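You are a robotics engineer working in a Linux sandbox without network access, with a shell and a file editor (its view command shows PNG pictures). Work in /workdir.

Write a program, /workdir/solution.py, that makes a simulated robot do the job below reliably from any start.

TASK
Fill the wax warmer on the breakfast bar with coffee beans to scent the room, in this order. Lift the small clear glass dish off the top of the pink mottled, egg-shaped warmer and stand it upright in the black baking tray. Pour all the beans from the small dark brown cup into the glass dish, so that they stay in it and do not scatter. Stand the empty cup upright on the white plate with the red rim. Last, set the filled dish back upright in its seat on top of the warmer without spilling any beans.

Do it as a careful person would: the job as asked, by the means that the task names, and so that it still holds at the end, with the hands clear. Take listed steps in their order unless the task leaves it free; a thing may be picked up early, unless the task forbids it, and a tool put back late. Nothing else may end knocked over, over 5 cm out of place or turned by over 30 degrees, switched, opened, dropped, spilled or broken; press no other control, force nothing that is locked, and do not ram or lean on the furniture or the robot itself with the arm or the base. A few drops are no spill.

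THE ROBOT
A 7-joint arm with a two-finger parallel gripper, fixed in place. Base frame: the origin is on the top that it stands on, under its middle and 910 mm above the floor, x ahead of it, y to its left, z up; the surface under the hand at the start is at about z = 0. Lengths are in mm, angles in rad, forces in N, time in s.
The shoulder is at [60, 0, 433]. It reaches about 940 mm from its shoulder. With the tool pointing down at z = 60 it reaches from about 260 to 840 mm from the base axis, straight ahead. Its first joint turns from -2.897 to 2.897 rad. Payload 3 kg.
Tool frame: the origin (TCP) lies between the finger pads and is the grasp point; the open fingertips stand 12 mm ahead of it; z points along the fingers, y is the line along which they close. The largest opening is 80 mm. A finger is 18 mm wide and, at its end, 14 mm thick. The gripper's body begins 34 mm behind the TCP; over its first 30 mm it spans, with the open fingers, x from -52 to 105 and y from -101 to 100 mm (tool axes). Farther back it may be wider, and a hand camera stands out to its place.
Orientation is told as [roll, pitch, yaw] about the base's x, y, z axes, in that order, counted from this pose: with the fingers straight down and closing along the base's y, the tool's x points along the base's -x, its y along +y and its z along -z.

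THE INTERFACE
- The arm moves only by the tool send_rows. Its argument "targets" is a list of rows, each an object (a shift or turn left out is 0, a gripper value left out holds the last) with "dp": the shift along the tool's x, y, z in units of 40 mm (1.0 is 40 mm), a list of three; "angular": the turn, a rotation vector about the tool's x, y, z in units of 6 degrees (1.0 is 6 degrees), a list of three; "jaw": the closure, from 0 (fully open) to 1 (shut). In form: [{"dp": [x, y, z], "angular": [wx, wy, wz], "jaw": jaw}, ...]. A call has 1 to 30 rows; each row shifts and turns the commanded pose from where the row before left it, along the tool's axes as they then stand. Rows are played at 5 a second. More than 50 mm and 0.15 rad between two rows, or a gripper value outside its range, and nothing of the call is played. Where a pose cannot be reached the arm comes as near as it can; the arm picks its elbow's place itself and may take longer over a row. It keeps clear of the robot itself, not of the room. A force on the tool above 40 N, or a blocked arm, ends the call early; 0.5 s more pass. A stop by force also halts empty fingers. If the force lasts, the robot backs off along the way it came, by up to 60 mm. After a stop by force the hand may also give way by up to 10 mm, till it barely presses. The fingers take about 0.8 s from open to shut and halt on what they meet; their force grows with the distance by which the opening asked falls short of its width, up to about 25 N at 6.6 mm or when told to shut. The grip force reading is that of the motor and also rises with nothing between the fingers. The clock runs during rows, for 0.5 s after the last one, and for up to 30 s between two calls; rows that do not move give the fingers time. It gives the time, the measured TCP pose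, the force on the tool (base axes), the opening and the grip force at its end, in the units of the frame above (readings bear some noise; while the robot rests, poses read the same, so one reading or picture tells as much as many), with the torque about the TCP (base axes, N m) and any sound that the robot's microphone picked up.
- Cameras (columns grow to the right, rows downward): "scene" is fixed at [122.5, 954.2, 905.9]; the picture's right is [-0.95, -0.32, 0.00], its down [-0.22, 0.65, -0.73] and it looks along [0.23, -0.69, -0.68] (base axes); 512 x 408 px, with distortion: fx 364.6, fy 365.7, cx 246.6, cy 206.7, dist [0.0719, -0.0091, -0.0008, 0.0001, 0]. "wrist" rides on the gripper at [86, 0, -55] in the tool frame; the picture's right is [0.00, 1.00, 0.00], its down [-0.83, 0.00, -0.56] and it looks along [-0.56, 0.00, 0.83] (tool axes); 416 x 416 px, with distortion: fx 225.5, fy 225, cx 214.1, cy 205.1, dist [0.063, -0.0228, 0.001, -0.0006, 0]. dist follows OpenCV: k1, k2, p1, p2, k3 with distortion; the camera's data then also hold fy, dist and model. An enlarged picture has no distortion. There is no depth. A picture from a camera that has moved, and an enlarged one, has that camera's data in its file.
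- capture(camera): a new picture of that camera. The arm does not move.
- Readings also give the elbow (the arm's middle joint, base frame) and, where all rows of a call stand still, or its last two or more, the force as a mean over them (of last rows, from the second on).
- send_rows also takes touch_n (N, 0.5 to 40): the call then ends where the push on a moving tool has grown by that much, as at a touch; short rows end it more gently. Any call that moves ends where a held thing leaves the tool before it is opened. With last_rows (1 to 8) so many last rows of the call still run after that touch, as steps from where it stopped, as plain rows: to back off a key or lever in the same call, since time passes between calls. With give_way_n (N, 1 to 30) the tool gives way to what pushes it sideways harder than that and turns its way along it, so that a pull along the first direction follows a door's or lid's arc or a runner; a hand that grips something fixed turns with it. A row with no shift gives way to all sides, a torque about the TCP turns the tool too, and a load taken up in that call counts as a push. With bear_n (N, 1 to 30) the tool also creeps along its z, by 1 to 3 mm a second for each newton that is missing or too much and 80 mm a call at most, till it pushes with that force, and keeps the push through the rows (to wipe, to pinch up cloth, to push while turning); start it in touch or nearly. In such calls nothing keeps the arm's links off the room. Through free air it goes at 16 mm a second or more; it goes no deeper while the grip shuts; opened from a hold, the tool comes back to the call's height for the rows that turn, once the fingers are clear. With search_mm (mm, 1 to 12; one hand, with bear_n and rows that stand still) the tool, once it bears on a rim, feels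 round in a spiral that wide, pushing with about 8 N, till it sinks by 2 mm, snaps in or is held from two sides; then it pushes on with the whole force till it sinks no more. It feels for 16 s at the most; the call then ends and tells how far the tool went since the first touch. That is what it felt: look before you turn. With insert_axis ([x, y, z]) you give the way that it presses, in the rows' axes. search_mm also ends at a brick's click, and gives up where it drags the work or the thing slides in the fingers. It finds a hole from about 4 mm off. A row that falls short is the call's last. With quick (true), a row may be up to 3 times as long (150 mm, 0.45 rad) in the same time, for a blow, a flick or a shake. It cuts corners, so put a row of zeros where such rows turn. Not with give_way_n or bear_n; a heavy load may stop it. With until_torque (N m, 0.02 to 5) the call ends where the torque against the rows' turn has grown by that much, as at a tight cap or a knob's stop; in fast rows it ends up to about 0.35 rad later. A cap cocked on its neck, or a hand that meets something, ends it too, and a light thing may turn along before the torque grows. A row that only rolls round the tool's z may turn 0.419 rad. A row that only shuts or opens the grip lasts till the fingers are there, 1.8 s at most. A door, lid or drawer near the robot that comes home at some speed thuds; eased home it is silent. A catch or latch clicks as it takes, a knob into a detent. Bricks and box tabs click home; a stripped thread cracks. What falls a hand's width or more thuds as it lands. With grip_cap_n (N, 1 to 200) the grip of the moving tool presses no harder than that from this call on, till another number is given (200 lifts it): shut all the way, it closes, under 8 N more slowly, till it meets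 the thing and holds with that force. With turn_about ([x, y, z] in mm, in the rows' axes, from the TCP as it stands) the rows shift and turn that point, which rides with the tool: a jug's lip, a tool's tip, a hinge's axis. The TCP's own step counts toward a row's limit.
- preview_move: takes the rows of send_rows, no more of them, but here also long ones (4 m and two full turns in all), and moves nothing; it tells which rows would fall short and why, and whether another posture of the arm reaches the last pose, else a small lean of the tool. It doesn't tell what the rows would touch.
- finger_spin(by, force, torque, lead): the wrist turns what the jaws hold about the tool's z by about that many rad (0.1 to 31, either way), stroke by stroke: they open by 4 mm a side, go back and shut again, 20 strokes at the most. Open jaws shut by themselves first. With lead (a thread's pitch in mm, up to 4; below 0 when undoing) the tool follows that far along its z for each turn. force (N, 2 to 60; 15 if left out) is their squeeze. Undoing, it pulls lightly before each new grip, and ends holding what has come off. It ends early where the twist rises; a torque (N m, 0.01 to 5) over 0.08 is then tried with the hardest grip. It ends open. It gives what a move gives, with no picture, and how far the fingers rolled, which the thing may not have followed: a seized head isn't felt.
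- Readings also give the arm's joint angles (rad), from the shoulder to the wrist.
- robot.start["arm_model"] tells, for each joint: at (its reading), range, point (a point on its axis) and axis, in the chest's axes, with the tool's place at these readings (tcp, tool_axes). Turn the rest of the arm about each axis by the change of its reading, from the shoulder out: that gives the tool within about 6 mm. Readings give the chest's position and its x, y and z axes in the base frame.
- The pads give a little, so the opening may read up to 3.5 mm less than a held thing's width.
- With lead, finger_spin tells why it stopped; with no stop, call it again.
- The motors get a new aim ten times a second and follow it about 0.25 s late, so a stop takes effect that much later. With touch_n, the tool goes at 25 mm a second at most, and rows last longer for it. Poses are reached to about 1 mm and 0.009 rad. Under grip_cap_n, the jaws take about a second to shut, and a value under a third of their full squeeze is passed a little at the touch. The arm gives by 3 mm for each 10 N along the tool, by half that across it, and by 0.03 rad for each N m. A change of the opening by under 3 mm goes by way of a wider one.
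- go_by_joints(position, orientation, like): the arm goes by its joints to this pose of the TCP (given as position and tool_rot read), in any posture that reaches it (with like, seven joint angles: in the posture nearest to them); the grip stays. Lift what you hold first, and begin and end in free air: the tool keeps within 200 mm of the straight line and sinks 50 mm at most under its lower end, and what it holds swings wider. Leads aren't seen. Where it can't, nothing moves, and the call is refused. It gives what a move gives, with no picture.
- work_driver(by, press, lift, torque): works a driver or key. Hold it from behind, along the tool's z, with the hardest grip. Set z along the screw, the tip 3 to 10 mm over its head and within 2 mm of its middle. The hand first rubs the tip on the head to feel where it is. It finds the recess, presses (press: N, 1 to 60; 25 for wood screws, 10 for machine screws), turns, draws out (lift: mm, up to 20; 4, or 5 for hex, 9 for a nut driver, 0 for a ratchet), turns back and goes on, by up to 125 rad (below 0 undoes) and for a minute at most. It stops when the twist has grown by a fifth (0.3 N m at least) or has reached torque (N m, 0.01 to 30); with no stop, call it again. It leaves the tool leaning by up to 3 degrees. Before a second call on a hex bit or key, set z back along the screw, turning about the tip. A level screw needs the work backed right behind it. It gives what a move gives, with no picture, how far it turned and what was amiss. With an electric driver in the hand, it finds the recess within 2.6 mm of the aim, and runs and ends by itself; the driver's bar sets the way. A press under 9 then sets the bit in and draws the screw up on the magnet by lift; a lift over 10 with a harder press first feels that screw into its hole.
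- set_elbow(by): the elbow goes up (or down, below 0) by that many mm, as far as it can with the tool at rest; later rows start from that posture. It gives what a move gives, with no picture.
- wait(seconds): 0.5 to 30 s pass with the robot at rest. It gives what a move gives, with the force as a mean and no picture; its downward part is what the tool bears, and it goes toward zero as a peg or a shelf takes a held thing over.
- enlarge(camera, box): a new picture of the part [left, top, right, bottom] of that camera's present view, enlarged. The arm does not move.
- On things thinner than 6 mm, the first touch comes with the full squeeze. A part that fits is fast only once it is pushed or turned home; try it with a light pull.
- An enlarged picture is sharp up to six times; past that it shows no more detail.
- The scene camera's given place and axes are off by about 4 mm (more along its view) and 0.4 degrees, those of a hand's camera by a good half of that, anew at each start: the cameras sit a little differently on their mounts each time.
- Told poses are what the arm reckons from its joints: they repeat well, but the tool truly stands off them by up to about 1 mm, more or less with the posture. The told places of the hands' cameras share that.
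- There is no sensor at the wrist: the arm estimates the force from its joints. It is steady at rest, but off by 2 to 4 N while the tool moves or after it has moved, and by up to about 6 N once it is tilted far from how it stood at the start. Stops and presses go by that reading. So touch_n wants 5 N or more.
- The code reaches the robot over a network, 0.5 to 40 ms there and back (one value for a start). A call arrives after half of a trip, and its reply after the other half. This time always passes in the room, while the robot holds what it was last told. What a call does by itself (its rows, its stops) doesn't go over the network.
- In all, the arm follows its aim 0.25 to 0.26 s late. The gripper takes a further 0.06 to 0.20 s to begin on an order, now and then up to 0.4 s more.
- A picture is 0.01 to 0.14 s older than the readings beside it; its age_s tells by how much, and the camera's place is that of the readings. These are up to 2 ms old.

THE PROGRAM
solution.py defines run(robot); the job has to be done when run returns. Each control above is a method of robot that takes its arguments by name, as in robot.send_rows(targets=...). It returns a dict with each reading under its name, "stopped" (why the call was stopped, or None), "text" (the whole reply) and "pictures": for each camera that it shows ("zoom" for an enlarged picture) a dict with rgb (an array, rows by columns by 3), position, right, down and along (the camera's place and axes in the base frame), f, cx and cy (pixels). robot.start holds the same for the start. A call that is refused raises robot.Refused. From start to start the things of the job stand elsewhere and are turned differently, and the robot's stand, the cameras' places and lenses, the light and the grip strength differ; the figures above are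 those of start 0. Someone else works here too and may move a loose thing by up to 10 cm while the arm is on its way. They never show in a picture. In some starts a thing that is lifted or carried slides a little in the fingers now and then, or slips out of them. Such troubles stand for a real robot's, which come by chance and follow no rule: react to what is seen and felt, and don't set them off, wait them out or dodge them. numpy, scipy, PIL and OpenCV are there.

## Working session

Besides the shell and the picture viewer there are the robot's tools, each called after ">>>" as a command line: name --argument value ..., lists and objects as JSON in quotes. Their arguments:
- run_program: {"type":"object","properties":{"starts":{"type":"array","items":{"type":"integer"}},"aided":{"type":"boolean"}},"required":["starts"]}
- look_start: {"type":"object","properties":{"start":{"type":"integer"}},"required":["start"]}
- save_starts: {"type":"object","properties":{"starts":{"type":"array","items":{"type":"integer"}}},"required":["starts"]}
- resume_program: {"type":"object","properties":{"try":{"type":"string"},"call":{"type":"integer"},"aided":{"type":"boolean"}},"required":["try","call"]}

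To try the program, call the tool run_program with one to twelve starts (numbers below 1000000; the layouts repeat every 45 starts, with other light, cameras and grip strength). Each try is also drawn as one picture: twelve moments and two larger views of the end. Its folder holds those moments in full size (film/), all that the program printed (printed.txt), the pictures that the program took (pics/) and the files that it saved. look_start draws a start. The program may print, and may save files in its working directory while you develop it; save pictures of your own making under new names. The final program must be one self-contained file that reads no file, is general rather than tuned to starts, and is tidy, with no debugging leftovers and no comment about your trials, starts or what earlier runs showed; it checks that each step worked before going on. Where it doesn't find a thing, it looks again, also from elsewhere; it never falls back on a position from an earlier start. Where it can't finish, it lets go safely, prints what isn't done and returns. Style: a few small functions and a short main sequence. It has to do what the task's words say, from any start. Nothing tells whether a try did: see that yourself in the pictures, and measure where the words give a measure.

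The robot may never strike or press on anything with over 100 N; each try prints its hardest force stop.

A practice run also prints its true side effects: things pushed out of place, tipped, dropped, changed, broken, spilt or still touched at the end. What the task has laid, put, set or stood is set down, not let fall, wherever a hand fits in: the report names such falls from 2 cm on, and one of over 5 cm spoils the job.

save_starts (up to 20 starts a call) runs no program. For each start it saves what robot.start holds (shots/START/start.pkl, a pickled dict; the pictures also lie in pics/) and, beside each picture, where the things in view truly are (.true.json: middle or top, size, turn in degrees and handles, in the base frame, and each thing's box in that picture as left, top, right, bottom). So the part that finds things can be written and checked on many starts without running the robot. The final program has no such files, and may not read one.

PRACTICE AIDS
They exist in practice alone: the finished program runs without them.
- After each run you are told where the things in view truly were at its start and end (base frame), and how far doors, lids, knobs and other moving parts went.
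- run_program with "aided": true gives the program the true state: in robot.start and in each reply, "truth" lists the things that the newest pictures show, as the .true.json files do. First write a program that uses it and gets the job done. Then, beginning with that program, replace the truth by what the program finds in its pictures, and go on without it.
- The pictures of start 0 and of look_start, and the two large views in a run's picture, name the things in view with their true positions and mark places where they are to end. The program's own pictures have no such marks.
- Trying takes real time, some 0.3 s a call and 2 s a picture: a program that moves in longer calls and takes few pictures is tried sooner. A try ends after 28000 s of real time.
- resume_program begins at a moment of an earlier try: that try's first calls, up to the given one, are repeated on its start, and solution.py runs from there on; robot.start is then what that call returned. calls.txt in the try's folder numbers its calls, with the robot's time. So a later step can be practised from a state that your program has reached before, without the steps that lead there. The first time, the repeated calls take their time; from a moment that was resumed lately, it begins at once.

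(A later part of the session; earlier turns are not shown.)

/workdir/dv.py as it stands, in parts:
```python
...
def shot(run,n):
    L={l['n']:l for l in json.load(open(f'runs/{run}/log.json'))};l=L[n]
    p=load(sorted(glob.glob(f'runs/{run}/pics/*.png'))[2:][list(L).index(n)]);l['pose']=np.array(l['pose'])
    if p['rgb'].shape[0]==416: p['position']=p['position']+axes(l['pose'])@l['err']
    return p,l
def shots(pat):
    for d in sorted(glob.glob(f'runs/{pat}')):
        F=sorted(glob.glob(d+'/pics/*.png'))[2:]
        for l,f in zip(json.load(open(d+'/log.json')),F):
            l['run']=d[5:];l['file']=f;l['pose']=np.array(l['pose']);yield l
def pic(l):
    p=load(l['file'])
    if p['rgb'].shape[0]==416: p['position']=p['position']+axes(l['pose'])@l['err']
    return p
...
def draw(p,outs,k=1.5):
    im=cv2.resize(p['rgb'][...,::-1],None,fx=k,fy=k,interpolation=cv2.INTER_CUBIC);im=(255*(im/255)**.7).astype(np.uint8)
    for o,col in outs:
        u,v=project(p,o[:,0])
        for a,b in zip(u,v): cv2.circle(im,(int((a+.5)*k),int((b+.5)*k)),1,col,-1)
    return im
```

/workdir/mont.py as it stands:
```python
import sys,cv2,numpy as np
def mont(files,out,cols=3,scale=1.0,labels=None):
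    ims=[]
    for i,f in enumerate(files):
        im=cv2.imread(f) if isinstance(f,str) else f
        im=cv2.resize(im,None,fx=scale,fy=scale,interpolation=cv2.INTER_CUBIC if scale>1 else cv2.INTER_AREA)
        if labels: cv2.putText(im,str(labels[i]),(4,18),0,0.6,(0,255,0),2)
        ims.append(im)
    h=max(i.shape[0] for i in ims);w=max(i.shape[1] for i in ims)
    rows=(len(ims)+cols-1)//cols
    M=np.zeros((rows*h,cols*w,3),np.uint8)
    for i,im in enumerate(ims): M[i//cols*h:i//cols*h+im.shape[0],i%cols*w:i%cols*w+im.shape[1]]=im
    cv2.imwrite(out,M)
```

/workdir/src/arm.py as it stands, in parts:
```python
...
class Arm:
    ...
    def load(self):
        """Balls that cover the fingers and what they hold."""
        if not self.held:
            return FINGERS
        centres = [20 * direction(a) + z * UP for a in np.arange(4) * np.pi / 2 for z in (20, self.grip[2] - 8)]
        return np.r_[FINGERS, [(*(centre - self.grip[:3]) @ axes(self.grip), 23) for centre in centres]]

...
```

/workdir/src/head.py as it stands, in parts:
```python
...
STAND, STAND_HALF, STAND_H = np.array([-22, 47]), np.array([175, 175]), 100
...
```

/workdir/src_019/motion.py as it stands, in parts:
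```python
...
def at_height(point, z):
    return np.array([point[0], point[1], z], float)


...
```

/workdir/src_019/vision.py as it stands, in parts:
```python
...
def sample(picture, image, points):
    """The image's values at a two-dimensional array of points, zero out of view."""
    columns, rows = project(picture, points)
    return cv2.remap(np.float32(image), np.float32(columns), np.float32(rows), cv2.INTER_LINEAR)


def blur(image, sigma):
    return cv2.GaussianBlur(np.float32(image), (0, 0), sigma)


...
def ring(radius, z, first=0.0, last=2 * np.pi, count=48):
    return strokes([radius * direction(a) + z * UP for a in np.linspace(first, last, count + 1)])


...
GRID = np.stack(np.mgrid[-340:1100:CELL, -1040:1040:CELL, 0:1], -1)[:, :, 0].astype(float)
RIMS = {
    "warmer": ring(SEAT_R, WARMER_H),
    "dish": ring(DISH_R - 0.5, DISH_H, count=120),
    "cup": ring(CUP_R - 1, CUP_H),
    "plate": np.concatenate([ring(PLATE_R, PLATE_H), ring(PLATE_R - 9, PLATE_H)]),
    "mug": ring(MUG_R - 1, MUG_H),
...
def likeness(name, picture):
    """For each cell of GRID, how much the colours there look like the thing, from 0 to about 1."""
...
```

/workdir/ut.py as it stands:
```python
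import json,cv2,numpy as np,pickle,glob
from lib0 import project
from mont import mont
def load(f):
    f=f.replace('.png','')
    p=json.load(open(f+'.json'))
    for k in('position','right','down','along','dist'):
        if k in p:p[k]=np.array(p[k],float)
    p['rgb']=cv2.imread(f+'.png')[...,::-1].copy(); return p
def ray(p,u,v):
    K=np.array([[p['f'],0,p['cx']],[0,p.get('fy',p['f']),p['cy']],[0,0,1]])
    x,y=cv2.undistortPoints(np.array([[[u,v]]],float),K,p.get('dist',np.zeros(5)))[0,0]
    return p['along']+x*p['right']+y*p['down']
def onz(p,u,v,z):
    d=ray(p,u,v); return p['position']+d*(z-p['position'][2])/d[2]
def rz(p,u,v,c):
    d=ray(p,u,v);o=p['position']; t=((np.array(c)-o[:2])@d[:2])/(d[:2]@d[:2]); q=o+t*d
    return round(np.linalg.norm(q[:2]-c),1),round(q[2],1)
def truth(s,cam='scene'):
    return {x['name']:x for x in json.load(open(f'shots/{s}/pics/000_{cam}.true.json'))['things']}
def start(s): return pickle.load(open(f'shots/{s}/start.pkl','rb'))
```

View /workdir/v/a.png

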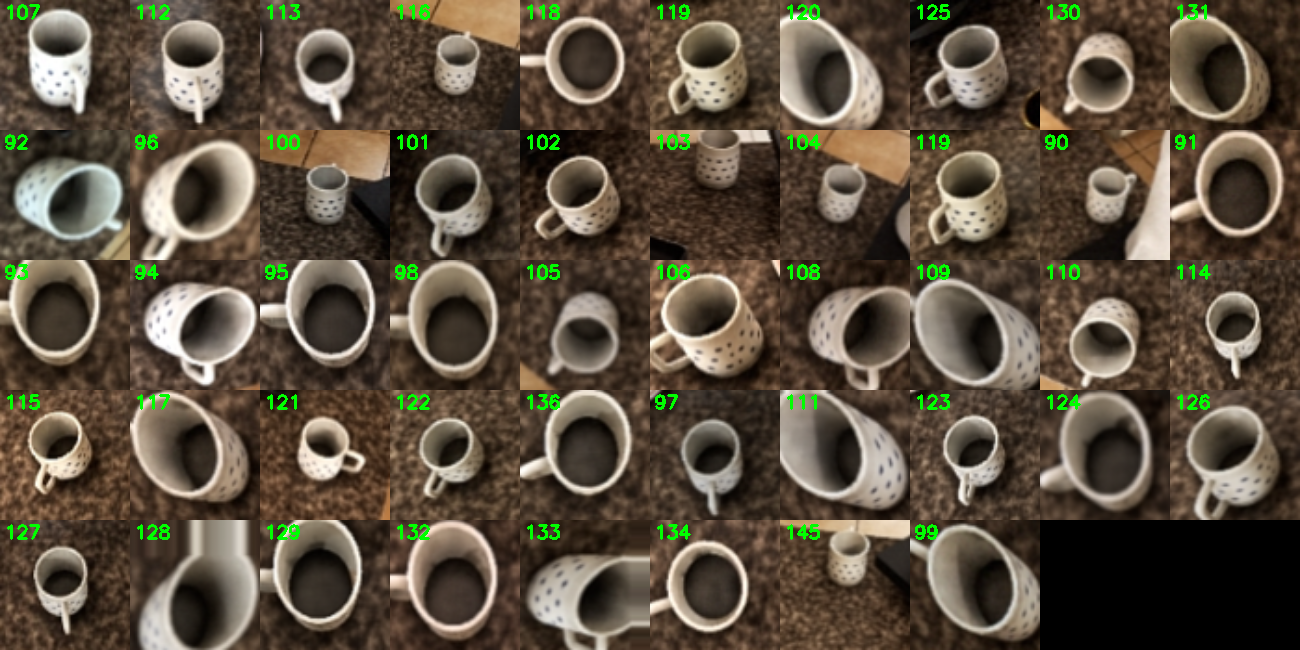

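>>> run_program --starts '[137,142,155,157,162,167,170,177,148,163,168,176]' --aided true

```text
start 137: the program ran to its end; ended at 252 s after 145 calls; force stops 0; side effects: none; picture: runs/021_start137/film.png
truly, at the start (base frame, mm): wax dish middle [190.0, 370.0, 185.0], turned 0.0 degrees; baking tray middle [307.0, -20.0, 13.0], turned 173.0 degrees; coffee bean cup middle [537.0, 124.0, 38.0], turned -162.0 degrees; side plate middle [197.0, -329.0, 12.0], turned -71.0 degrees
truly, at the end (base frame, mm): wax dish middle [190.0, 368.0, 185.0], turned 67.0 degrees; baking tray middle [307.0, -20.0, 13.0], turned 173.0 degrees; coffee bean cup middle [197.0, -330.0, 47.0], turned 1.0 degrees; side plate middle [197.0, -329.0, 12.0], turned -71.0 degrees; wax warmer middle [190.0, 370.0, 83.0], turned 0.0 degrees
truly, parts that move: glazed cupboard door turns from 0 (shut) to 100 (open) degrees: 0 at the start, 0 to 0 on the way, 0 at the end; wax warmer button slides from 0 (shut) to 3 (open) mm: -0 at the start, -0 to -0 on the way, -0 at the end; odds and ends drawer slides from 0 (shut) to 220 (open) mm: 0 at the start, 0 to 0 on the way, 0 at the end
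Done: the filled dish sits on the warmer and the empty cup stands on the plate.

start 142: the program ran to its end; ended at 673 s after 377 calls; force stops 0; side effects: none; picture: runs/021_start142/film.png
truly, at the start (base frame, mm): wax dish middle [190.0, 770.0, 185.0], turned 0.0 degrees; baking tray middle [25.0, 313.0, 13.0], turned -85.0 degrees; coffee bean cup middle [434.0, 463.0, 38.0], turned -168.0 degrees; side plate middle [286.0, 41.0, 12.0], turned -67.0 degrees
truly, at the end (base frame, mm): wax dish middle [13.0, 253.0, 24.0], turned 76.0 degrees; baking tray middle [25.0, 313.0, 13.0], turned -85.0 degrees; coffee bean cup middle [435.0, 456.0, 38.0], turned -121.0 degrees; side plate middle [286.0, 41.0, 12.0], turned -67.0 degrees
truly, parts that move: wax warmer button slides from 0 (shut) to 3 (open) mm: -0 at the start, -0 to -0 on the way, -0 at the end; odds and ends drawer slides from 0 (shut) to 220 (open) mm: 0 at the start, 0 to 0 on the way, 0 at the end
Trouble: the dish is not where it was seen.
Trouble: the dish is not where it was seen.
Trouble: the dish is not where it was seen.
Trouble: the dish is not where it was seen.
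Trouble: the dish is not where it was seen.
Not done: pour the beans into the dish; stand the cup on the plate; set the dish back on the warmer; draw the hand clear.

start 155: the program ran to its end; ended at 228 s after 134 calls; force stops 0; side effects: none; picture: runs/021_start155/film.png
truly, at the start (base frame, mm): wax dish middle [770.0, -190.0, 185.0], turned -90.0 degrees; baking tray middle [501.0, -217.0, 13.0], turned -30.0 degrees; coffee bean cup middle [540.0, -559.0, 38.0], turned 89.0 degrees; side plate middle [120.0, -291.0, 12.0], turned 12.0 degrees
truly, at the end (base frame, mm): wax dish middle [771.0, -191.0, 185.0], turned -16.0 degrees; baking tray middle [501.0, -217.0, 13.0], turned -30.0 degrees; coffee bean cup middle [121.0, -292.0, 47.0], turned 137.0 degrees; side plate middle [120.0, -291.0, 12.0], turned 12.0 degrees
truly, parts that move: odds and ends drawer slides from 0 (shut) to 220 (open) mm: 0 at the start, 0 to 0 on the way, 0 at the end; wax warmer button slides from 0 (shut) to 3 (open) mm: -0 at the start, -0 to -0 on the way, -0 at the end; glazed cupboard door turns from 0 (shut) to 100 (open) degrees: 0 at the start, 0 to 0 on the way, 0 at the end
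Done: the filled dish sits on the warmer and the empty cup stands on the plate.

start 157: the program ran to its end; ended at 314 s after 181 calls; force stops 0; side effects: none; picture: runs/021_start157/film.png
truly, at the start (base frame, mm): wax dish middle [679.0, 410.0, 185.0], turned -45.0 degrees; baking tray middle [332.0, 157.0, 13.0], turned -49.0 degrees; coffee bean cup middle [726.0, -76.0, 38.0], turned -24.0 degrees; side plate middle [142.0, -192.0, 12.0], turned -30.0 degrees
truly, at the end (base frame, mm): wax dish middle [678.0, 414.0, 185.0], turned -139.0 degrees; baking tray middle [332.0, 157.0, 13.0], turned -49.0 degrees; coffee bean cup middle [149.0, -200.0, 47.0], turned 21.0 degrees; side plate middle [142.0, -192.0, 12.0], turned -30.0 degrees
truly, parts that move: wax warmer button slides from 0 (shut) to 3 (open) mm: -0 at the start, -0 to -0 on the way, -0 at the end; odds and ends drawer slides from 0 (shut) to 220 (open) mm: 0 at the start, 0 to 0 on the way, 0 at the end
Trouble: the dish does not stand in the middle of the tray.
Done: the filled dish sits on the warmer and the empty cup stands on the plate.

start 162: the program ran to its end; ended at 295 s after 180 calls; force stops 0; side effects: none; picture: runs/021_start162/film.png
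truly, at the start (base frame, mm): wax dish middle [537.0, 693.0, 185.0], turned -45.0 degrees; baking tray middle [293.0, 532.0, 13.0], turned 68.0 degrees; coffee bean cup middle [638.0, 399.0, 38.0], turned 129.0 degrees; side plate middle [42.0, 308.0, 12.0], turned 128.0 degrees
truly, at the end (base frame, mm): wax dish middle [539.0, 692.0, 185.0], turned -121.0 degrees; baking tray middle [293.0, 532.0, 13.0], turned 68.0 degrees; coffee bean cup middle [42.0, 308.0, 47.0], turned -83.0 degrees; side plate middle [42.0, 308.0, 12.0], turned 128.0 degrees
truly, parts that move: odds and ends drawer slides from 0 (shut) to 220 (open) mm: 0 at the start, 0 to 0 on the way, 0 at the end; wax warmer button slides from 0 (shut) to 3 (open) mm: -0 at the start, -0 to -0 on the way, -0 at the end
Trouble: the dish does not stand in the middle of the tray.
Done: the filled dish sits on the warmer and the empty cup stands on the plate.

start 167: the program ran to its end; ended at 255 s after 141 calls; force stops 0; side effects: none; picture: runs/021_start167/film.png
truly, at the start (base frame, mm): wax dish middle [643.0, 375.0, 185.0], turned -45.0 degrees; baking tray middle [222.0, 218.0, 13.0], turned -64.0 degrees; coffee bean cup middle [551.0, 49.0, 38.0], turned -130.0 degrees; side plate middle [135.0, -240.0, 12.0], turned -127.0 degrees; glazed cupboard door middle [761.0, 510.0, 697.0], turned to 0.0 degrees (shut 0.0, open 100.0)
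truly, at the end (base frame, mm): wax dish middle [641.0, 373.0, 185.0], turned -165.0 degrees; baking tray middle [222.0, 218.0, 13.0], turned -64.0 degrees; coffee bean cup middle [135.0, -241.0, 47.0], turned -107.0 degrees; side plate middle [135.0, -240.0, 12.0], turned -127.0 degrees
truly, parts that move: glazed cupboard door turns from 0 (shut) to 100 (open) degrees: 0 at the start, 0 to 0 on the way, 0 at the end; wax warmer button slides from 0 (shut) to 3 (open) mm: -0 at the start, -0 to -0 on the way, -0 at the end; odds and ends drawer slides from 0 (shut) to 220 (open) mm: 0 at the start, 0 to 0 on the way, 0 at the end
Done: the filled dish sits on the warmer and the empty cup stands on the plate.

start 170: the program ran to its end; ended at 310 s after 176 calls; force stops 0; side effects: none; picture: runs/021_start170/film.png
truly, at the start (base frame, mm): wax dish middle [820.0, 260.0, 185.0], turned -90.0 degrees; baking tray middle [395.0, 473.0, 13.0], turned -96.0 degrees; coffee bean cup middle [397.0, 4.0, 38.0], turned -65.0 degrees; side plate middle [66.0, 389.0, 12.0], turned 145.0 degrees
truly, at the end (base frame, mm): wax dish middle [822.0, 260.0, 185.0], turned -33.0 degrees; baking tray middle [395.0, 473.0, 13.0], turned -96.0 degrees; coffee bean cup middle [68.0, 394.0, 47.0], turned 39.0 degrees; side plate middle [66.0, 389.0, 12.0], turned 145.0 degrees
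truly, parts that move: wax warmer button slides from 0 (shut) to 3 (open) mm: -0 at the start, -0 to -0 on the way, -0 at the end; odds and ends drawer slides from 0 (shut) to 220 (open) mm: 0 at the start, 0 to 0 on the way, 0 at the end; lunch box cupboard door turns from 0 (shut) to 88 (open) degrees: 0 at the start, 0 to 0 on the way, 0 at the end
Trouble: the dish does not stand in the middle of the tray.
Done: the filled dish sits on the warmer and the empty cup stands on the plate.

start 177: the program ran to its end; ended at 248 s after 135 calls; force stops 0; side effects: none; picture: runs/021_start177/film.png
truly, at the start (base frame, mm): wax dish middle [820.0, 260.0, 185.0], turned -90.0 degrees; baking tray middle [500.0, 399.0, 13.0], turned 54.0 degrees; coffee bean cup middle [406.0, 44.0, 38.0], turned 101.0 degrees; side plate middle [101.0, 324.0, 12.0], turned -66.0 degrees
truly, at the end (base frame, mm): wax dish middle [819.0, 260.0, 185.0], turned -33.0 degrees; baking tray middle [500.0, 399.0, 13.0], turned 54.0 degrees; coffee bean cup middle [101.0, 325.0, 47.0], turned -138.0 degrees; side plate middle [101.0, 324.0, 12.0], turned -66.0 degrees
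truly, parts that move: wax warmer button slides from 0 (shut) to 3 (open) mm: -0 at the start, -0 to -0 on the way, -0 at the end; odds and ends drawer slides from 0 (shut) to 220 (open) mm: 0 at the start, 0 to 0 on the way, 0 at the end
Done: the filled dish sits on the warmer and the empty cup stands on the plate.

start 148: the program ran to its end; ended at 614 s after 448 calls; force stops 0; side effects: none; picture: runs/021_start148/film.png
truly, at the start (base frame, mm): wax dish middle [820.0, 260.0, 185.0], turned -90.0 degrees; baking tray middle [484.0, 295.0, 13.0], turned 64.0 degrees; coffee bean cup middle [528.0, 4.0, 38.0], turned 59.0 degrees; side plate middle [139.0, 424.0, 12.0], turned -5.0 degrees
truly, at the end (base frame, mm): wax dish middle [820.0, 260.0, 185.0], turned -90.0 degrees; baking tray middle [484.0, 295.0, 13.0], turned 64.0 degrees; coffee bean cup middle [528.0, 4.0, 38.0], turned 59.0 degrees; side plate middle [139.0, 424.0, 12.0], turned -5.0 degrees
Trouble: the warmer is not to be seen standing upright.
Trouble: the warmer is not to be seen standing upright.
Trouble: the warmer is not to be seen standing upright.
Trouble: the warmer is not to be seen standing upright.
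Trouble: the warmer is not to be seen standing upright.
Not done: find the things; stand the dish in the tray; pour the beans into the dish; stand the cup on the plate; set the dish back on the warmer; draw the hand clear.

start 163: the program ran to its end; ended at 240 s after 139 calls; force stops 0; side effects: none; picture: runs/021_start163/film.png
truly, at the start (base frame, mm): wax dish middle [920.0, 260.0, 185.0], turned -90.0 degrees; baking tray middle [559.0, 291.0, 13.0], turned 63.0 degrees; coffee bean cup middle [464.0, 11.0, 38.0], turned -105.0 degrees; side plate middle [263.0, 260.0, 12.0], turned 84.0 degrees
truly, at the end (base frame, mm): wax dish middle [918.0, 262.0, 185.0], turned -126.0 degrees; baking tray middle [559.0, 291.0, 13.0], turned 63.0 degrees; coffee bean cup middle [267.0, 260.0, 47.0], turned -108.0 degrees; side plate middle [263.0, 260.0, 12.0], turned 84.0 degrees
truly, parts that move: odds and ends drawer slides from 0 (shut) to 220 (open) mm: 0 at the start, 0 to 0 on the way, 0 at the end; wax warmer button slides from 0 (shut) to 3 (open) mm: -0 at the start, -0 to -0 on the way, -0 at the end
Done: the filled dish sits on the warmer and the empty cup stands on the plate.

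start 168: the program ran to its end; ended at 320 s after 179 calls; force stops 0; side effects: none; picture: runs/021_start168/film.png
truly, at the start (base frame, mm): wax dish middle [679.0, 410.0, 185.0], turned -45.0 degrees; baking tray middle [240.0, 252.0, 13.0], turned -162.0 degrees; coffee bean cup middle [571.0, 4.0, 38.0], turned 30.0 degrees; side plate middle [222.0, -192.0, 12.0], turned 117.0 degrees
truly, at the end (base frame, mm): wax dish middle [678.0, 409.0, 185.0], turned -79.0 degrees; baking tray middle [240.0, 252.0, 13.0], turned -162.0 degrees; coffee bean cup middle [227.0, -195.0, 47.0], turned 12.0 degrees; side plate middle [222.0, -192.0, 12.0], turned 117.0 degrees
truly, parts that move: wax warmer button slides from 0 (shut) to 3 (open) mm: -0 at the start, -0 to -0 on the way, -0 at the end; odds and ends drawer slides from 0 (shut) to 220 (open) mm: 0 at the start, 0 to 0 on the way, 0 at the end
Trouble: the dish does not stand in the middle of the tray.
Done: the filled dish sits on the warmer and the empty cup stands on the plate.

start 176: the program ran to its end; ended at 244 s after 134 calls; force stops 0; side effects: none; picture: runs/021_start176/film.png
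truly, at the start (base frame, mm): wax dish middle [622.0, -467.0, 185.0], turned -135.0 degrees; baking tray middle [434.0, -228.0, 13.0], turned -114.0 degrees; coffee bean cup middle [231.0, -525.0, 38.0], turned 154.0 degrees; side plate middle [271.0, 128.0, 12.0], turned 118.0 degrees
truly, at the end (base frame, mm): wax dish middle [623.0, -465.0, 185.0], turned 88.0 degrees; baking tray middle [434.0, -228.0, 13.0], turned -114.0 degrees; coffee bean cup middle [273.0, 130.0, 47.0], turned 9.0 degrees; side plate middle [271.0, 128.0, 12.0], turned 118.0 degrees
truly, parts that move: odds and ends drawer slides from 0 (shut) to 220 (open) mm: 0 at the start, 0 to 0 on the way, 0 at the end; wax warmer button slides from 0 (shut) to 3 (open) mm: -0 at the start, -0 to -0 on the way, -0 at the end
Done: the filled dish sits on the warmer and the empty cup stands on the plate.
```

```bash
cd /workdir && cp good_019.py solution.py; grep -E "@|!!" runs/021_start148/dbg.txt | cut -c1-170 | head -14; echo; grep -E "@|!!|cost [1-9]" runs/021_start142/dbg.txt | cut -c1-170 | head -60
```

```text
   @survey {'warmer': [-940.0, 168.0], 'plate': [7.2, -3.5], 'tray': [2.2, -0.8], 'cup': [6.5, -9.0], 'mug': [255.8, -28.5, 0.0]}
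   @update warmer pic 19 moved None scores [0.12, 0.24] err [-940.0, 168.0]
   @update warmer pic 24 moved None scores [0.1, 0.25] err [-940.0, 168.0]
   @survey {'warmer': [-936.0, 180.0], 'plate': [7.2, -3.5], 'tray': [2.2, -0.8], 'cup': [6.5, -9.0], 'mug': [255.8, -28.5, 0.0], 'dish': [-940.0, 168.0]}
   @update warmer pic 44 moved None scores [0.12, 0.29] err [-936.0, 180.0]
   @update warmer pic 49 moved None scores [0.1, 0.23] err [-936.0, 180.0]
   @survey {'warmer': [-936.0, 184.0], 'plate': [7.2, -3.5], 'tray': [2.2, -0.8], 'cup': [6.5, -9.0], 'mug': [255.8, -28.5, 0.0], 'dish': [-940.0, 168.0]}
   @update warmer pic 68 moved None scores [0.13, 0.25] err [-936.0, 184.0]
   @update warmer pic 73 moved None scores [0.12, 0.23] err [-936.0, 184.0]
   @survey {'warmer': [-952.0, 152.0], 'plate': [7.2, -3.5], 'tray': [2.2, -0.8], 'cup': [6.5, -9.0], 'mug': [255.8, -28.5, 0.0], 'dish': [-940.0, 168.0]}
   @survey {'warmer': [-940.0, 180.0], 'plate': [6.8, -4.2], 'tray': [2.2, -0.5], 'cup': [6.5, -9.0], 'mug': [256.0, -28.8, 0.0], 'dish': [-940.0, 168.0]}
   @update warmer pic 104 moved None scores [0.13, 0.31] err [-940.0, 180.0]
   @update warmer pic 109 moved None scores [0.09, 0.23] err [-940.0, 180.0]
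   @survey {'warmer': [-940.0, 180.0], 'plate': [6.8, -4.2], 'tray': [2.2, -0.5], 'cup': [6.5, -9.0], 'mug': [256.0, -28.8, 0.0], 'dish': [-940.0, 180.0]}

   @survey {'warmer': [2.0, -18.0], 'plate': [-4.0, -3.8], 'tray': [-8.5, -8.5], 'cup': [-7.2, 0.5], 'mug': [469.8, 203.2, 0.0]}
   @update warmer pic 21 moved 18.5 scores [0.33, 0.45] err [-1.3, 0.2]
   @update tray pic 26 moved 10.8 scores [0.49, 0.49] err [0.5, -2.5]
   @update dish pic 30 moved 2.2 scores [0.41, 0.41] err [0.3, -1.2]
   cost 1.11 n 217
   @ahead dish pic 36 True 0.27 [0.6, -0.5] err [0.5, -0.9]
   @grip dish pic 40 [0.32, 0.32] [-0.9, -38.1, 28.8] 0.0 err [-0.1, -0.7, 0.8] lean 0.4 1
   @update tray pic 45 moved 0.0 scores [0.48, 0.48] err [0.5, -2.5]
   @grip dish pic 47 [0.36, 0.36] [-1.1, -38.5, 29.0] 0.0 err [1.0, 0.1, 0.8] lean 0.2 1
   @update tray pic 56 moved 0.8 scores [0.49, 0.49] err [0.5, -3.2]
   !! MOVED dish [26.0, 344.0, 24.0] [25.0, 340.0, 24.0] tilt 0 call 59 hand was [20, 405, 81] now None
   @update dish pic 59 moved 2.4 scores [0.72, 0.72] err [0.7, 3.1]
   !! MOVED dish [25.0, 340.0, 24.0] [13.0, 253.0, 24.0] tilt 0 call 60 hand was [20, 405, 81] now None
   @update cup pic 62 moved 7.2 scores [0.66, 0.66] err [-0.1, -0.2]
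   @ahead cup pic 66 True 0.48 [-3.5, 0.2] err [1.2, -1.4]
   @grip cup pic 70 [0.59, 0.55] [-3.4, 0.0, 61.8] 42.4 err [-0.1, 0.5, 2.2] lean -2.8 0
   @grip cup pic 77 [0.59, 0.59] [-3.6, 0.0, 62.4] 43.3 err [0.9, -0.1, 1.0] lean 66.1 68
   @update dish pic 78 moved None scores [0.09, 0.24] err [12.7, 90.1]
   @grip cup pic 84 [0.5, 0.5] [-3.0, 0.0, 63.1] 42.4 err [-0.1, 0.8, 0.9] lean 64.1 66
   @update dish pic 85 moved 11.6 scores [0.24, 0.25] err [2.0, 85.7]
   @grip cup pic 90 [0.49, 0.49] [-3.0, 0.0, 62.9] 42.4 err [-0.7, 0.6, 1.0] lean 65.1 67
   @update dish pic 91 moved None scores [0.17, 0.26] err [2.0, 85.7]
   @grip cup pic 97 [0.6, 0.6] [-3.6, 0.0, 62.4] 42.9 err [1.3, 0.1, 1.0] lean 65.8 67
   @update dish pic 98 moved None scores [0.08, 0.24] err [2.0, 85.7]
   @grip cup pic 105 [0.51, 0.51] [-4.0, 0.0, 63.3] 43.3 err [-0.9, 0.4, 1.2] lean 65.4 67
   @update dish pic 106 moved None scores [0.08, 0.25] err [2.0, 85.7]
   @grip cup pic 112 [0.58, 0.58] [-4.5, 0.0, 62.2] 43.1 err [-0.1, 0.1, 1.5] lean -0.4 1
   @update cup pic 121 moved 1.4 scores [0.67, 0.67] err [-0.0, -0.8]
   @ahead cup pic 125 True 0.49 [-2.9, -0.2] err [1.2, -1.6]
   @grip cup pic 129 [0.58, 0.58] [-3.0, 0.0, 62.7] 42.9 err [0.6, -0.2, 1.3] lean -2.4 0
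   @grip cup pic 134 [0.59, 0.59] [-3.2, 0.0, 62.7] 43.3 err [0.8, 0.7, 1.8] lean 65.8 68
   @update dish pic 135 moved None scores [0.07, 0.22] err [2.0, 85.7]
   @grip cup pic 141 [0.5, 0.45] [-2.4, 0.0, 63.6] 42.4 err [-0.9, 0.6, 1.8] lean 64.3 67
   @update dish pic 142 moved None scores [0.17, 0.26] err [2.0, 85.7]
   @grip cup pic 149 [0.48, 0.48] [-1.6, 0.0, 65.2] 46.3 err [-2.6, -0.7, 3.4] lean 68.7 67
   @update dish pic 150 moved None scores [0.07, 0.23] err [2.0, 85.7]
   @grip cup pic 157 [0.52, 0.52] [-3.2, 0.0, 63.8] 42.4 err [-0.2, 0.2, 0.6] lean 61.0 63
   @update dish pic 158 moved None scores [0.11, 0.23] err [2.0, 85.7]
   @grip cup pic 165 [0.54, 0.54] [-2.4, 0.0, 63.2] 42.2 err [0.7, 0.2, 1.3] lean 64.8 67
   @update dish pic 166 moved None scores [0.1, 0.24] err [2.0, 85.7]
   @grip cup pic 173 [0.63, 0.63] [-4.9, 0.0, 63.0] 43.1 err [0.8, 0.4, 1.4] lean 0.9 2
   cost 1.06 n 336
   @update cup pic 183 moved 0.7 scores [0.67, 0.67] err [1.4, -1.3]
   @ahead cup pic 191 True 0.49 [-1.5, 0.5] err [1.8, -1.9]
   @grip cup pic 195 [0.57, 0.57] [-2.4, 0.0, 62.7] 42.9 err [0.5, 0.1, 2.0] lean -2.5 0
   @grip cup pic 201 [0.54, 0.54] [-1.7, 0.0, 62.9] 42.6 err [1.0, 0.5, 1.7] lean 64.9 67
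   @update dish pic 202 moved None scores [0.1, 0.24] err [2.0, 85.7]
   @grip cup pic 208 [0.46, 0.46] [-2.2, 0.0, 63.6] 43.1 err [-0.8, 0.2, 0.6] lean 65.5 67
   @update dish pic 209 moved None scores [0.16, 0.27] err [2.0, 85.7]
   @grip cup pic 216 [0.58, 0.58] [-2.2, 0.0, 62.9] 43.3 err [0.9, -0.2, 1.8] lean 65.4 67
   @update dish pic 217 moved None scores [0.07, 0.22] err [2.0, 85.7]
   @grip cup pic 224 [0.51, 0.51] [-2.0, 0.0, 64.0] 42.9 err [-0.2, 0.1, 1.2] lean 64.7 66
   @update dish pic 225 moved None scores [0.09, 0.23] err [2.0, 85.7]
   @grip cup pic 232 [0.54, 0.54] [-1.7, 0.0, 63.1] 42.2 err [0.5, 0.5, 1.5] lean 64.2 66
   @update dish pic 233 moved None scores [0.12, 0.23] err [2.0, 85.7]
   @grip cup pic 240 [0.64, 0.64] [-4.3, 0.0, 63.0] 43.9 err [1.2, 0.1, 1.4] lean 1.4 2
   @update cup pic 250 moved 1.5 scores [0.66, 0.66] err [0.4, -0.3]
   @ahead cup pic 255 True 0.51 [-3.4, 0.6] err [-1.2, 0.3]
   @grip cup pic 259 [0.6, 0.6] [-2.6, 0.0, 62.3] 43.5 err [0.7, 0.1, 2.0] lean -1.5 1
   @grip cup pic 267 [0.56, 0.56] [-0.5, 0.0, 63.1] 43.1 err [0.6, 0.3, 0.8] lean 64.8 67
```

```bash
cd /workdir && python3 - <<'E'
exec(open('dv.py').read())
A=[];lab=[]
for n in (78,85,91,98,106,142):
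    p,l=shot('021_start142',n);f=np.array([13,253,4.])
    A.append(draw(p,[(RIMS['dish']+f,(0,255,0)),(RIMS['dish']+f+[2,85.7,0],(0,0,255))],1));lab.append(str(n))
mont(A,'v/a.png',3,1,lab)
P=[pic(l) for l in list(shots('021_start148'))[:5]]
A=[cv2.resize(draw(p,[(ring(70,85)+[-120,428,0],(0,0,255)),(ring(70,85)+[820,260,0],(0,255,0))],1),(480,416)) for p in P]
likes=np.array([cv2.dilate(likeness('warmer',p),np.ones((5,5))) for p in P])
t=blur(likes.sum(0),2);A.append(cv2.resize(np.uint8(np.dstack([t/t.max()*255]*3)),(480,416)))
c=lambda x,y:likes[:,(x+340)//4,(y+1040)//4]
print(c(-120,428),c(820,260))
mont(A,'v/b.png',3,1,list('012345'))
E
```

```text
[1.2671555 0.        0.        0.580597  1.2371943] [1.0317533  0.         0.47090596 0.18454468 1.0295793 ]
```

View /workdir/v/a.png

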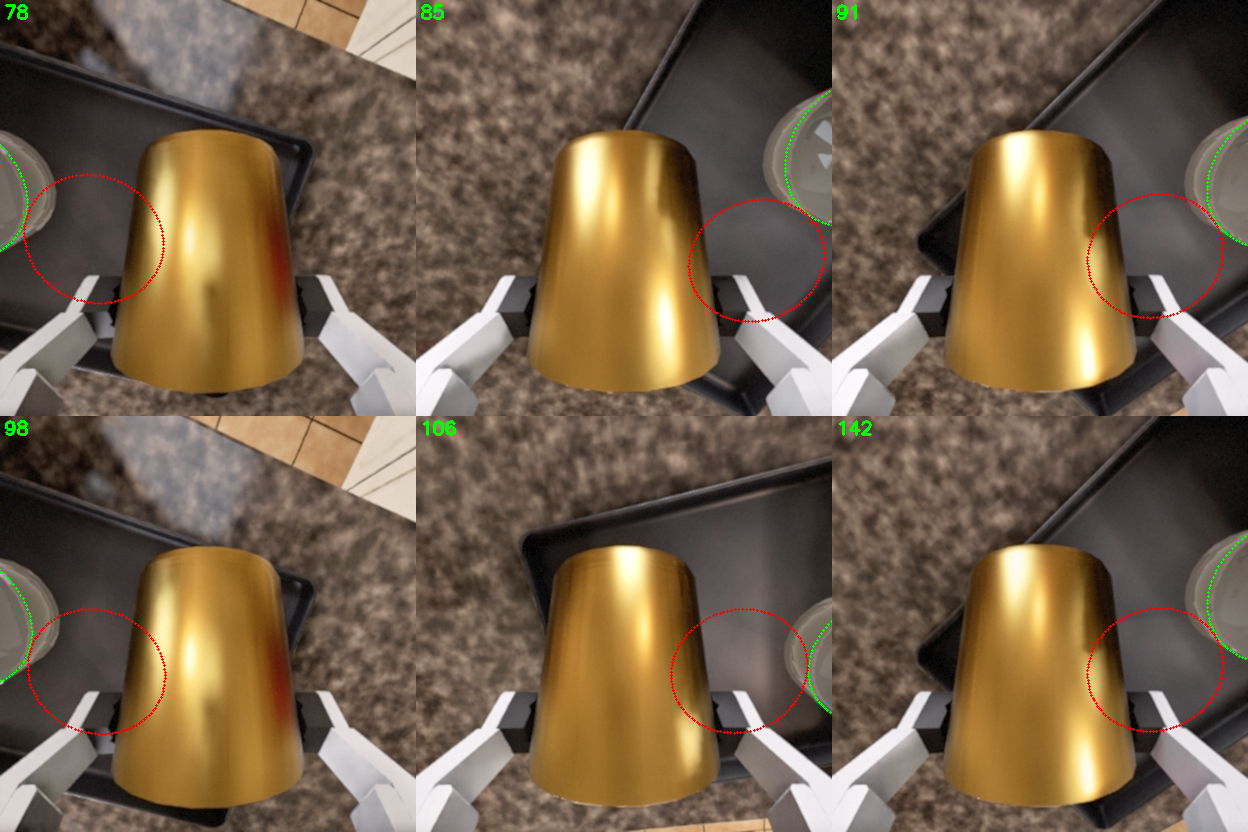

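View /workdir/v/b.png

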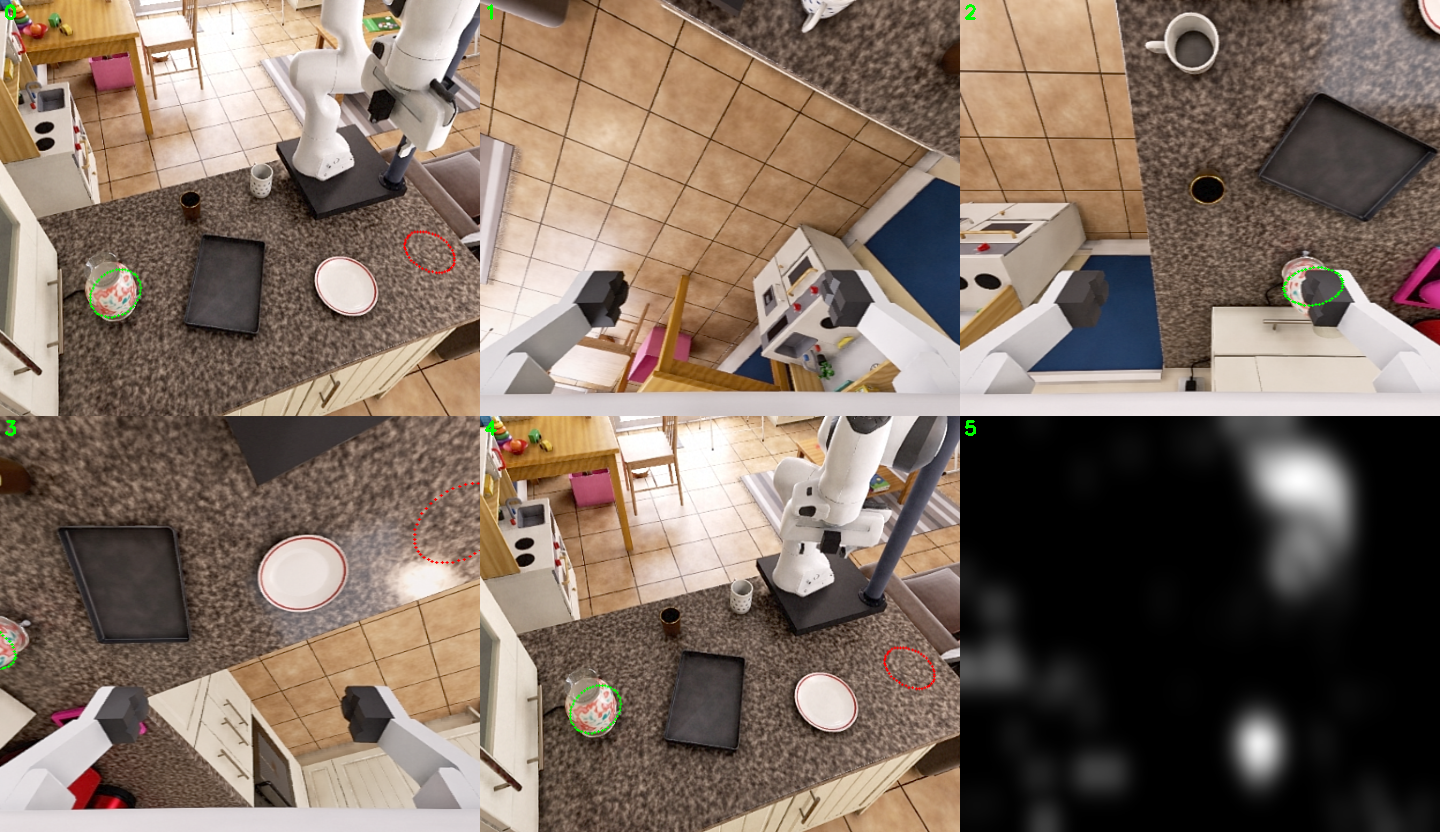

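```bash
cd /workdir && ls shots | sort -n | tr '\n' ' '; echo; ls; cat ut.py; ls runs | cut -c1-3 | uniq -c | tr '\n' ' '; ls runs/005*/pics | head -30 | tr '\n' ' '
```

```text
0 1 2 3 4 5 6 7 8 9 10 11 12 13 14 15 16 17 18 19 20 21 22 23 24 25 26 27 28 29 30 31 32 33 34 35 36 37 38 39 40 41 42 43 44 45 46 47 48 49 50 51 52 53 54 55 56 57 58 59 
__pycache__
a1.py
a2.py
ahead.pkl
b1.py
c1.py
c2.py
c3.py
dv.py
e.py
e1.py
ed.py
g1.py
g2.py
g3.py
g4.py
good_019.py
grips.pkl
layouts.pkl
lib0.py
m0.txt
m1.txt
m2.py
mk.sh
mock.py
mont.py
p1.py
p2.py
p3.py
pics
rep.sh
runs
shots
solution.py
src
src_017
src_019
start0
t.py
t1.py
t2.py
t3.py
tab.py
tg.py
tv.py
tv2.py
ut.py
v
import json,cv2,numpy as np,pickle,glob
from lib0 import project
from mont import mont
def load(f):
    f=f.replace('.png','')
    p=json.load(open(f+'.json'))
    for k in('position','right','down','along','dist'):
        if k in p:p[k]=np.array(p[k],float)
    p['rgb']=cv2.imread(f+'.png')[...,::-1].copy(); return p
def ray(p,u,v):
    K=np.array([[p['f'],0,p['cx']],[0,p.get('fy',p['f']),p['cy']],[0,0,1]])
    x,y=cv2.undistortPoints(np.array([[[u,v]]],float),K,p.get('dist',np.zeros(5)))[0,0]
    return p['along']+x*p['right']+y*p['down']
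def onz(p,u,v,z):
    d=ray(p,u,v); return p['position']+d*(z-p['position'][2])/d[2]
def rz(p,u,v,c):
    d=ray(p,u,v);o=p['position']; t=((np.array(c)-o[:2])@d[:2])/(d[:2]@d[:2]); q=o+t*d
    return round(np.linalg.norm(q[:2]-c),1),round(q[2],1)
def truth(s,cam='scene'):
    return {x['name']:x for x in json.load(open(f'shots/{s}/pics/000_{cam}.true.json'))['things']}
def start(s): return pickle.load(open(f'shots/{s}/start.pkl','rb'))
      1 004       1 005       1 006       8 007       3 008       6 009       1 010      12 011       3 012      12 013      12 014      12 015      12 016       4 017       4 018      12 019       1 020      12 021 000_scene.json 000_scene.png 000_wrist.json 000_wrist.png 002_scene.json 002_scene.png 003_zoom.json 003_zoom.png 004_scene.json 004_scene.png 005_zoom.json 005_zoom.png 007_scene.json 007_scene.png 008_zoom.json 008_zoom.png 009_scene.json 009_scene.png 010_zoom.json 010_zoom.png 012_scene.json 012_scene.png 013_zoom.json 013_zoom.png 017_wrist.json 017_wrist.png 
```

>>> save_starts --starts '[1000,1001,1002,1003,1004,1005,1006,1007,1008,1009,1010,1011,1012,1013,1014,1015,1016,1017,1018,1019]'

```text
shots/1000: start.pkl, pics/000_scene.true.json, pics/000_wrist.true.json
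shots/1001: start.pkl, pics/000_scene.true.json, pics/000_wrist.true.json
shots/1002: start.pkl, pics/000_scene.true.json, pics/000_wrist.true.json
shots/1003: start.pkl, pics/000_scene.true.json, pics/000_wrist.true.json
shots/1004: start.pkl, pics/000_scene.true.json, pics/000_wrist.true.json
shots/1005: start.pkl, pics/000_scene.true.json, pics/000_wrist.true.json
shots/1006: start.pkl, pics/000_scene.true.json, pics/000_wrist.true.json
shots/1007: start.pkl, pics/000_scene.true.json, pics/000_wrist.true.json
shots/1008: start.pkl, pics/000_scene.true.json, pics/000_wrist.true.json
shots/1009: start.pkl, pics/000_scene.true.json, pics/000_wrist.true.json
shots/1010: start.pkl, pics/000_scene.true.json, pics/000_wrist.true.json
shots/1011: start.pkl, pics/000_scene.true.json, pics/000_wrist.true.json
shots/1012: start.pkl, pics/000_scene.true.json, pics/000_wrist.true.json
shots/1013: start.pkl, pics/000_scene.true.json, pics/000_wrist.true.json
shots/1014: start.pkl, pics/000_scene.true.json, pics/000_wrist.true.json
shots/1015: start.pkl, pics/000_scene.true.json, pics/000_wrist.true.json
shots/1016: start.pkl, pics/000_scene.true.json, pics/000_wrist.true.json
shots/1017: start.pkl, pics/000_scene.true.json, pics/000_wrist.true.json
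shots/1018: start.pkl, pics/000_scene.true.json, pics/000_wrist.true.json
shots/1019: start.pkl, pics/000_scene.true.json, pics/000_wrist.true.json
```

>>> save_starts --starts '[1020,1021,1022,1023,1024,1025,1026,1027,1028,1029,1030,1031,1032,1033,1034,1035,1036,1037,1038,1039]'

```text
shots/1020: start.pkl, pics/000_scene.true.json, pics/000_wrist.true.json
shots/1021: start.pkl, pics/000_scene.true.json, pics/000_wrist.true.json
shots/1022: start.pkl, pics/000_scene.true.json, pics/000_wrist.true.json
shots/1023: start.pkl, pics/000_scene.true.json, pics/000_wrist.true.json
shots/1024: start.pkl, pics/000_scene.true.json, pics/000_wrist.true.json
shots/1025: start.pkl, pics/000_scene.true.json, pics/000_wrist.true.json
shots/1026: start.pkl, pics/000_scene.true.json, pics/000_wrist.true.json
shots/1027: start.pkl, pics/000_scene.true.json, pics/000_wrist.true.json
shots/1028: start.pkl, pics/000_scene.true.json, pics/000_wrist.true.json
shots/1029: start.pkl, pics/000_scene.true.json, pics/000_wrist.true.json
shots/1030: start.pkl, pics/000_scene.true.json, pics/000_wrist.true.json
shots/1031: start.pkl, pics/000_scene.true.json, pics/000_wrist.true.json
shots/1032: start.pkl, pics/000_scene.true.json, pics/000_wrist.true.json
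shots/1033: start.pkl, pics/000_scene.true.json, pics/000_wrist.true.json
shots/1034: start.pkl, pics/000_scene.true.json, pics/000_wrist.true.json
shots/1035: start.pkl, pics/000_scene.true.json, pics/000_wrist.true.json
shots/1036: start.pkl, pics/000_scene.true.json, pics/000_wrist.true.json
shots/1037: start.pkl, pics/000_scene.true.json, pics/000_wrist.true.json
shots/1038: start.pkl, pics/000_scene.true.json, pics/000_wrist.true.json
shots/1039: start.pkl, pics/000_scene.true.json, pics/000_wrist.true.json
```

```bash
cd /workdir && cat > sv.py <<'E'
exec(open('dv.py').read())
import pickle,sys,os
L=pickle.load(open('layouts.pkl','rb'))
def surveys(first=13):
    seen=set()
    for d in sorted(glob.glob('runs/0*')):
        s=int(d.split('start')[1])
        if int(d[5:8])<first or s in seen: continue
        seen.add(s);yield s,[load(f) for f in sorted(glob.glob(d+'/pics/*.png'))[2:7]]
def scenes():
    for s in sorted(map(int,os.listdir('shots'))): yield s,[load(f'shots/{s}/pics/000_scene.png')]*2
def place(s,n): return at_height(L[s%45]['dish' if n=='warmer' else n]['centre'],0)
OUT=(np.abs(GRID[..., :2] - STAND) > STAND_HALF).any(2)
def peaks(s,n,P,like):
    likes=np.array([cv2.dilate(like(p),np.ones((5,5))) for p in P]);t=blur(likes.sum(0),2)*OUT
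    d=np.linalg.norm(GRID-place(s,n),axis=2);a=t*(d<70);b=t*(d>150)
    return a.max(),b.max(),d.ravel()[a.argmax()],GRID.reshape(-1,3)[b.argmax()][:2]
def report(tag,R):
    R=sorted(R,key=lambda r:r[1]/(r[2]+1e-6));T=np.array([r[1:4] for r in R])
    print(tag,len(R),'true min/med %.2f %.2f false max/med %.2f %.2f off max %.0f'%(T[:,0].min(),np.median(T[:,0]),T[:,1].max(),np.median(T[:,1]),T[:,2].max()),' worst',[(r[0],round(float(r[1]),2),round(float(r[2]),2),r[4].astype(int).tolist()) for r in R[:5]],flush=True)
E
cat > s1.py <<'E'
exec(open('sv.py').read())
for D,tag in((list(surveys()),'survey'),(list(scenes()),'scene')):
    for n in('warmer','plate','tray','cup'):
        report(tag+' '+n,[(s,*peaks(s,n,P,lambda p:likeness(n,p))) for s,P in D])
E
time python3 s1.py
```

```text
survey warmer 75 true min/med 2.03 3.20 false max/med 3.17 1.51 off max 61  worst [(148, 2.87, 3.17, [-120, 424]), (142, 3.05, 2.67, [292, -276]), (163, 2.03, 1.66, [264, 304]), (118, 2.77, 1.68, [300, 244]), (97, 2.8, 1.69, [320, -4])]
survey plate 75 true min/med 1.41 2.89 false max/med 2.20 1.27 off max 27  worst [(202, 1.67, 1.42, [472, 1036]), (128, 1.41, 1.15, [976, 648]), (155, 2.76, 2.2, [624, 228]), (129, 2.5, 1.92, [1032, 552]), (211, 2.71, 1.92, [592, 1036])]
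survey tray 75 true min/med 2.67 3.74 false max/med 2.41 1.66 off max 49  worst [(117, 2.87, 2.24, [1076, 404]), (124, 3.23, 2.39, [872, -1040]), (154, 2.86, 2.0, [-340, -1000]), (207, 2.88, 2.01, [-124, -408]), (120, 3.29, 2.25, [24, 692])]
survey cup 75 true min/med 1.51 2.26 false max/med 1.07 0.76 off max 13  worst [(95, 1.51, 0.83, [728, -952]), (105, 1.73, 0.88, [-8, -312]), (129, 2.25, 1.07, [448, 568]), (103, 1.97, 0.92, [928, 272]), (148, 2.0, 0.91, [-8, 672])]
scene warmer 100 true min/med 1.55 2.04 false max/med 1.35 0.89 off max 60  worst [(54, 1.81, 1.35, [-36, 592]), (1031, 1.87, 1.35, [-272, -1040]), (1024, 1.96, 1.22, [-340, -1040]), (2, 2.05, 1.25, [272, 244]), (46, 2.01, 1.19, [792, -248])]
scene plate 100 true min/med 0.99 1.86 false max/med 2.00 1.19 off max 29  worst [(36, 1.26, 1.67, [1096, 168]), (22, 1.16, 1.41, [604, 776]), (1037, 1.82, 1.99, [-340, 672]), (20, 1.86, 2.0, [1096, 288]), (1012, 1.87, 1.98, [584, 1016])]
scene tray 100 true min/med 1.18 1.91 false max/med 2.00 1.43 off max 47  worst [(52, 1.18, 1.43, [-200, -12]), (9, 1.77, 1.99, [-340, -796]), (1001, 1.65, 1.8, [756, -368]), (1028, 1.83, 1.94, [928, -352]), (1020, 1.89, 2.0, [-340, -1040])]
scene cup 100 true min/med 0.86 1.42 false max/med 1.12 0.68 off max 33  worst [(1031, 0.89, 0.95, [448, 380]), (51, 1.19, 0.9, [324, -1008]), (58, 1.0, 0.75, [1000, -336]), (1036, 0.89, 0.65, [460, -812]), (1025, 0.9, 0.66, [-340, -136])]
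real	1m22.380s
user	1m11.782s
sys	0m11.885s
```

```bash
cd /workdir && cat > s2.py <<'E'
exec(open('sv.py').read())
A=[];lab=[]
for s,P in list(surveys())[-30:]:
    c=place(s,'warmer');g=np.stack(np.mgrid[-100:100:4,-100:100:4,85:86],-1)[:,:,0]+c
    V=[sample(p,blur(p['rgb'],0.6),g) for p in P]
    w=max(V[1:4],key=lambda v:(v>0).mean())
    for v in (V[0],w): A.append(cv2.resize(np.uint8(v[...,::-1]),(125,125),interpolation=cv2.INTER_NEAREST));lab.append(str(s))
mont(A,'v/a.png',12,1,lab)
E
python3 s2.py
```

```text
(no output)
```

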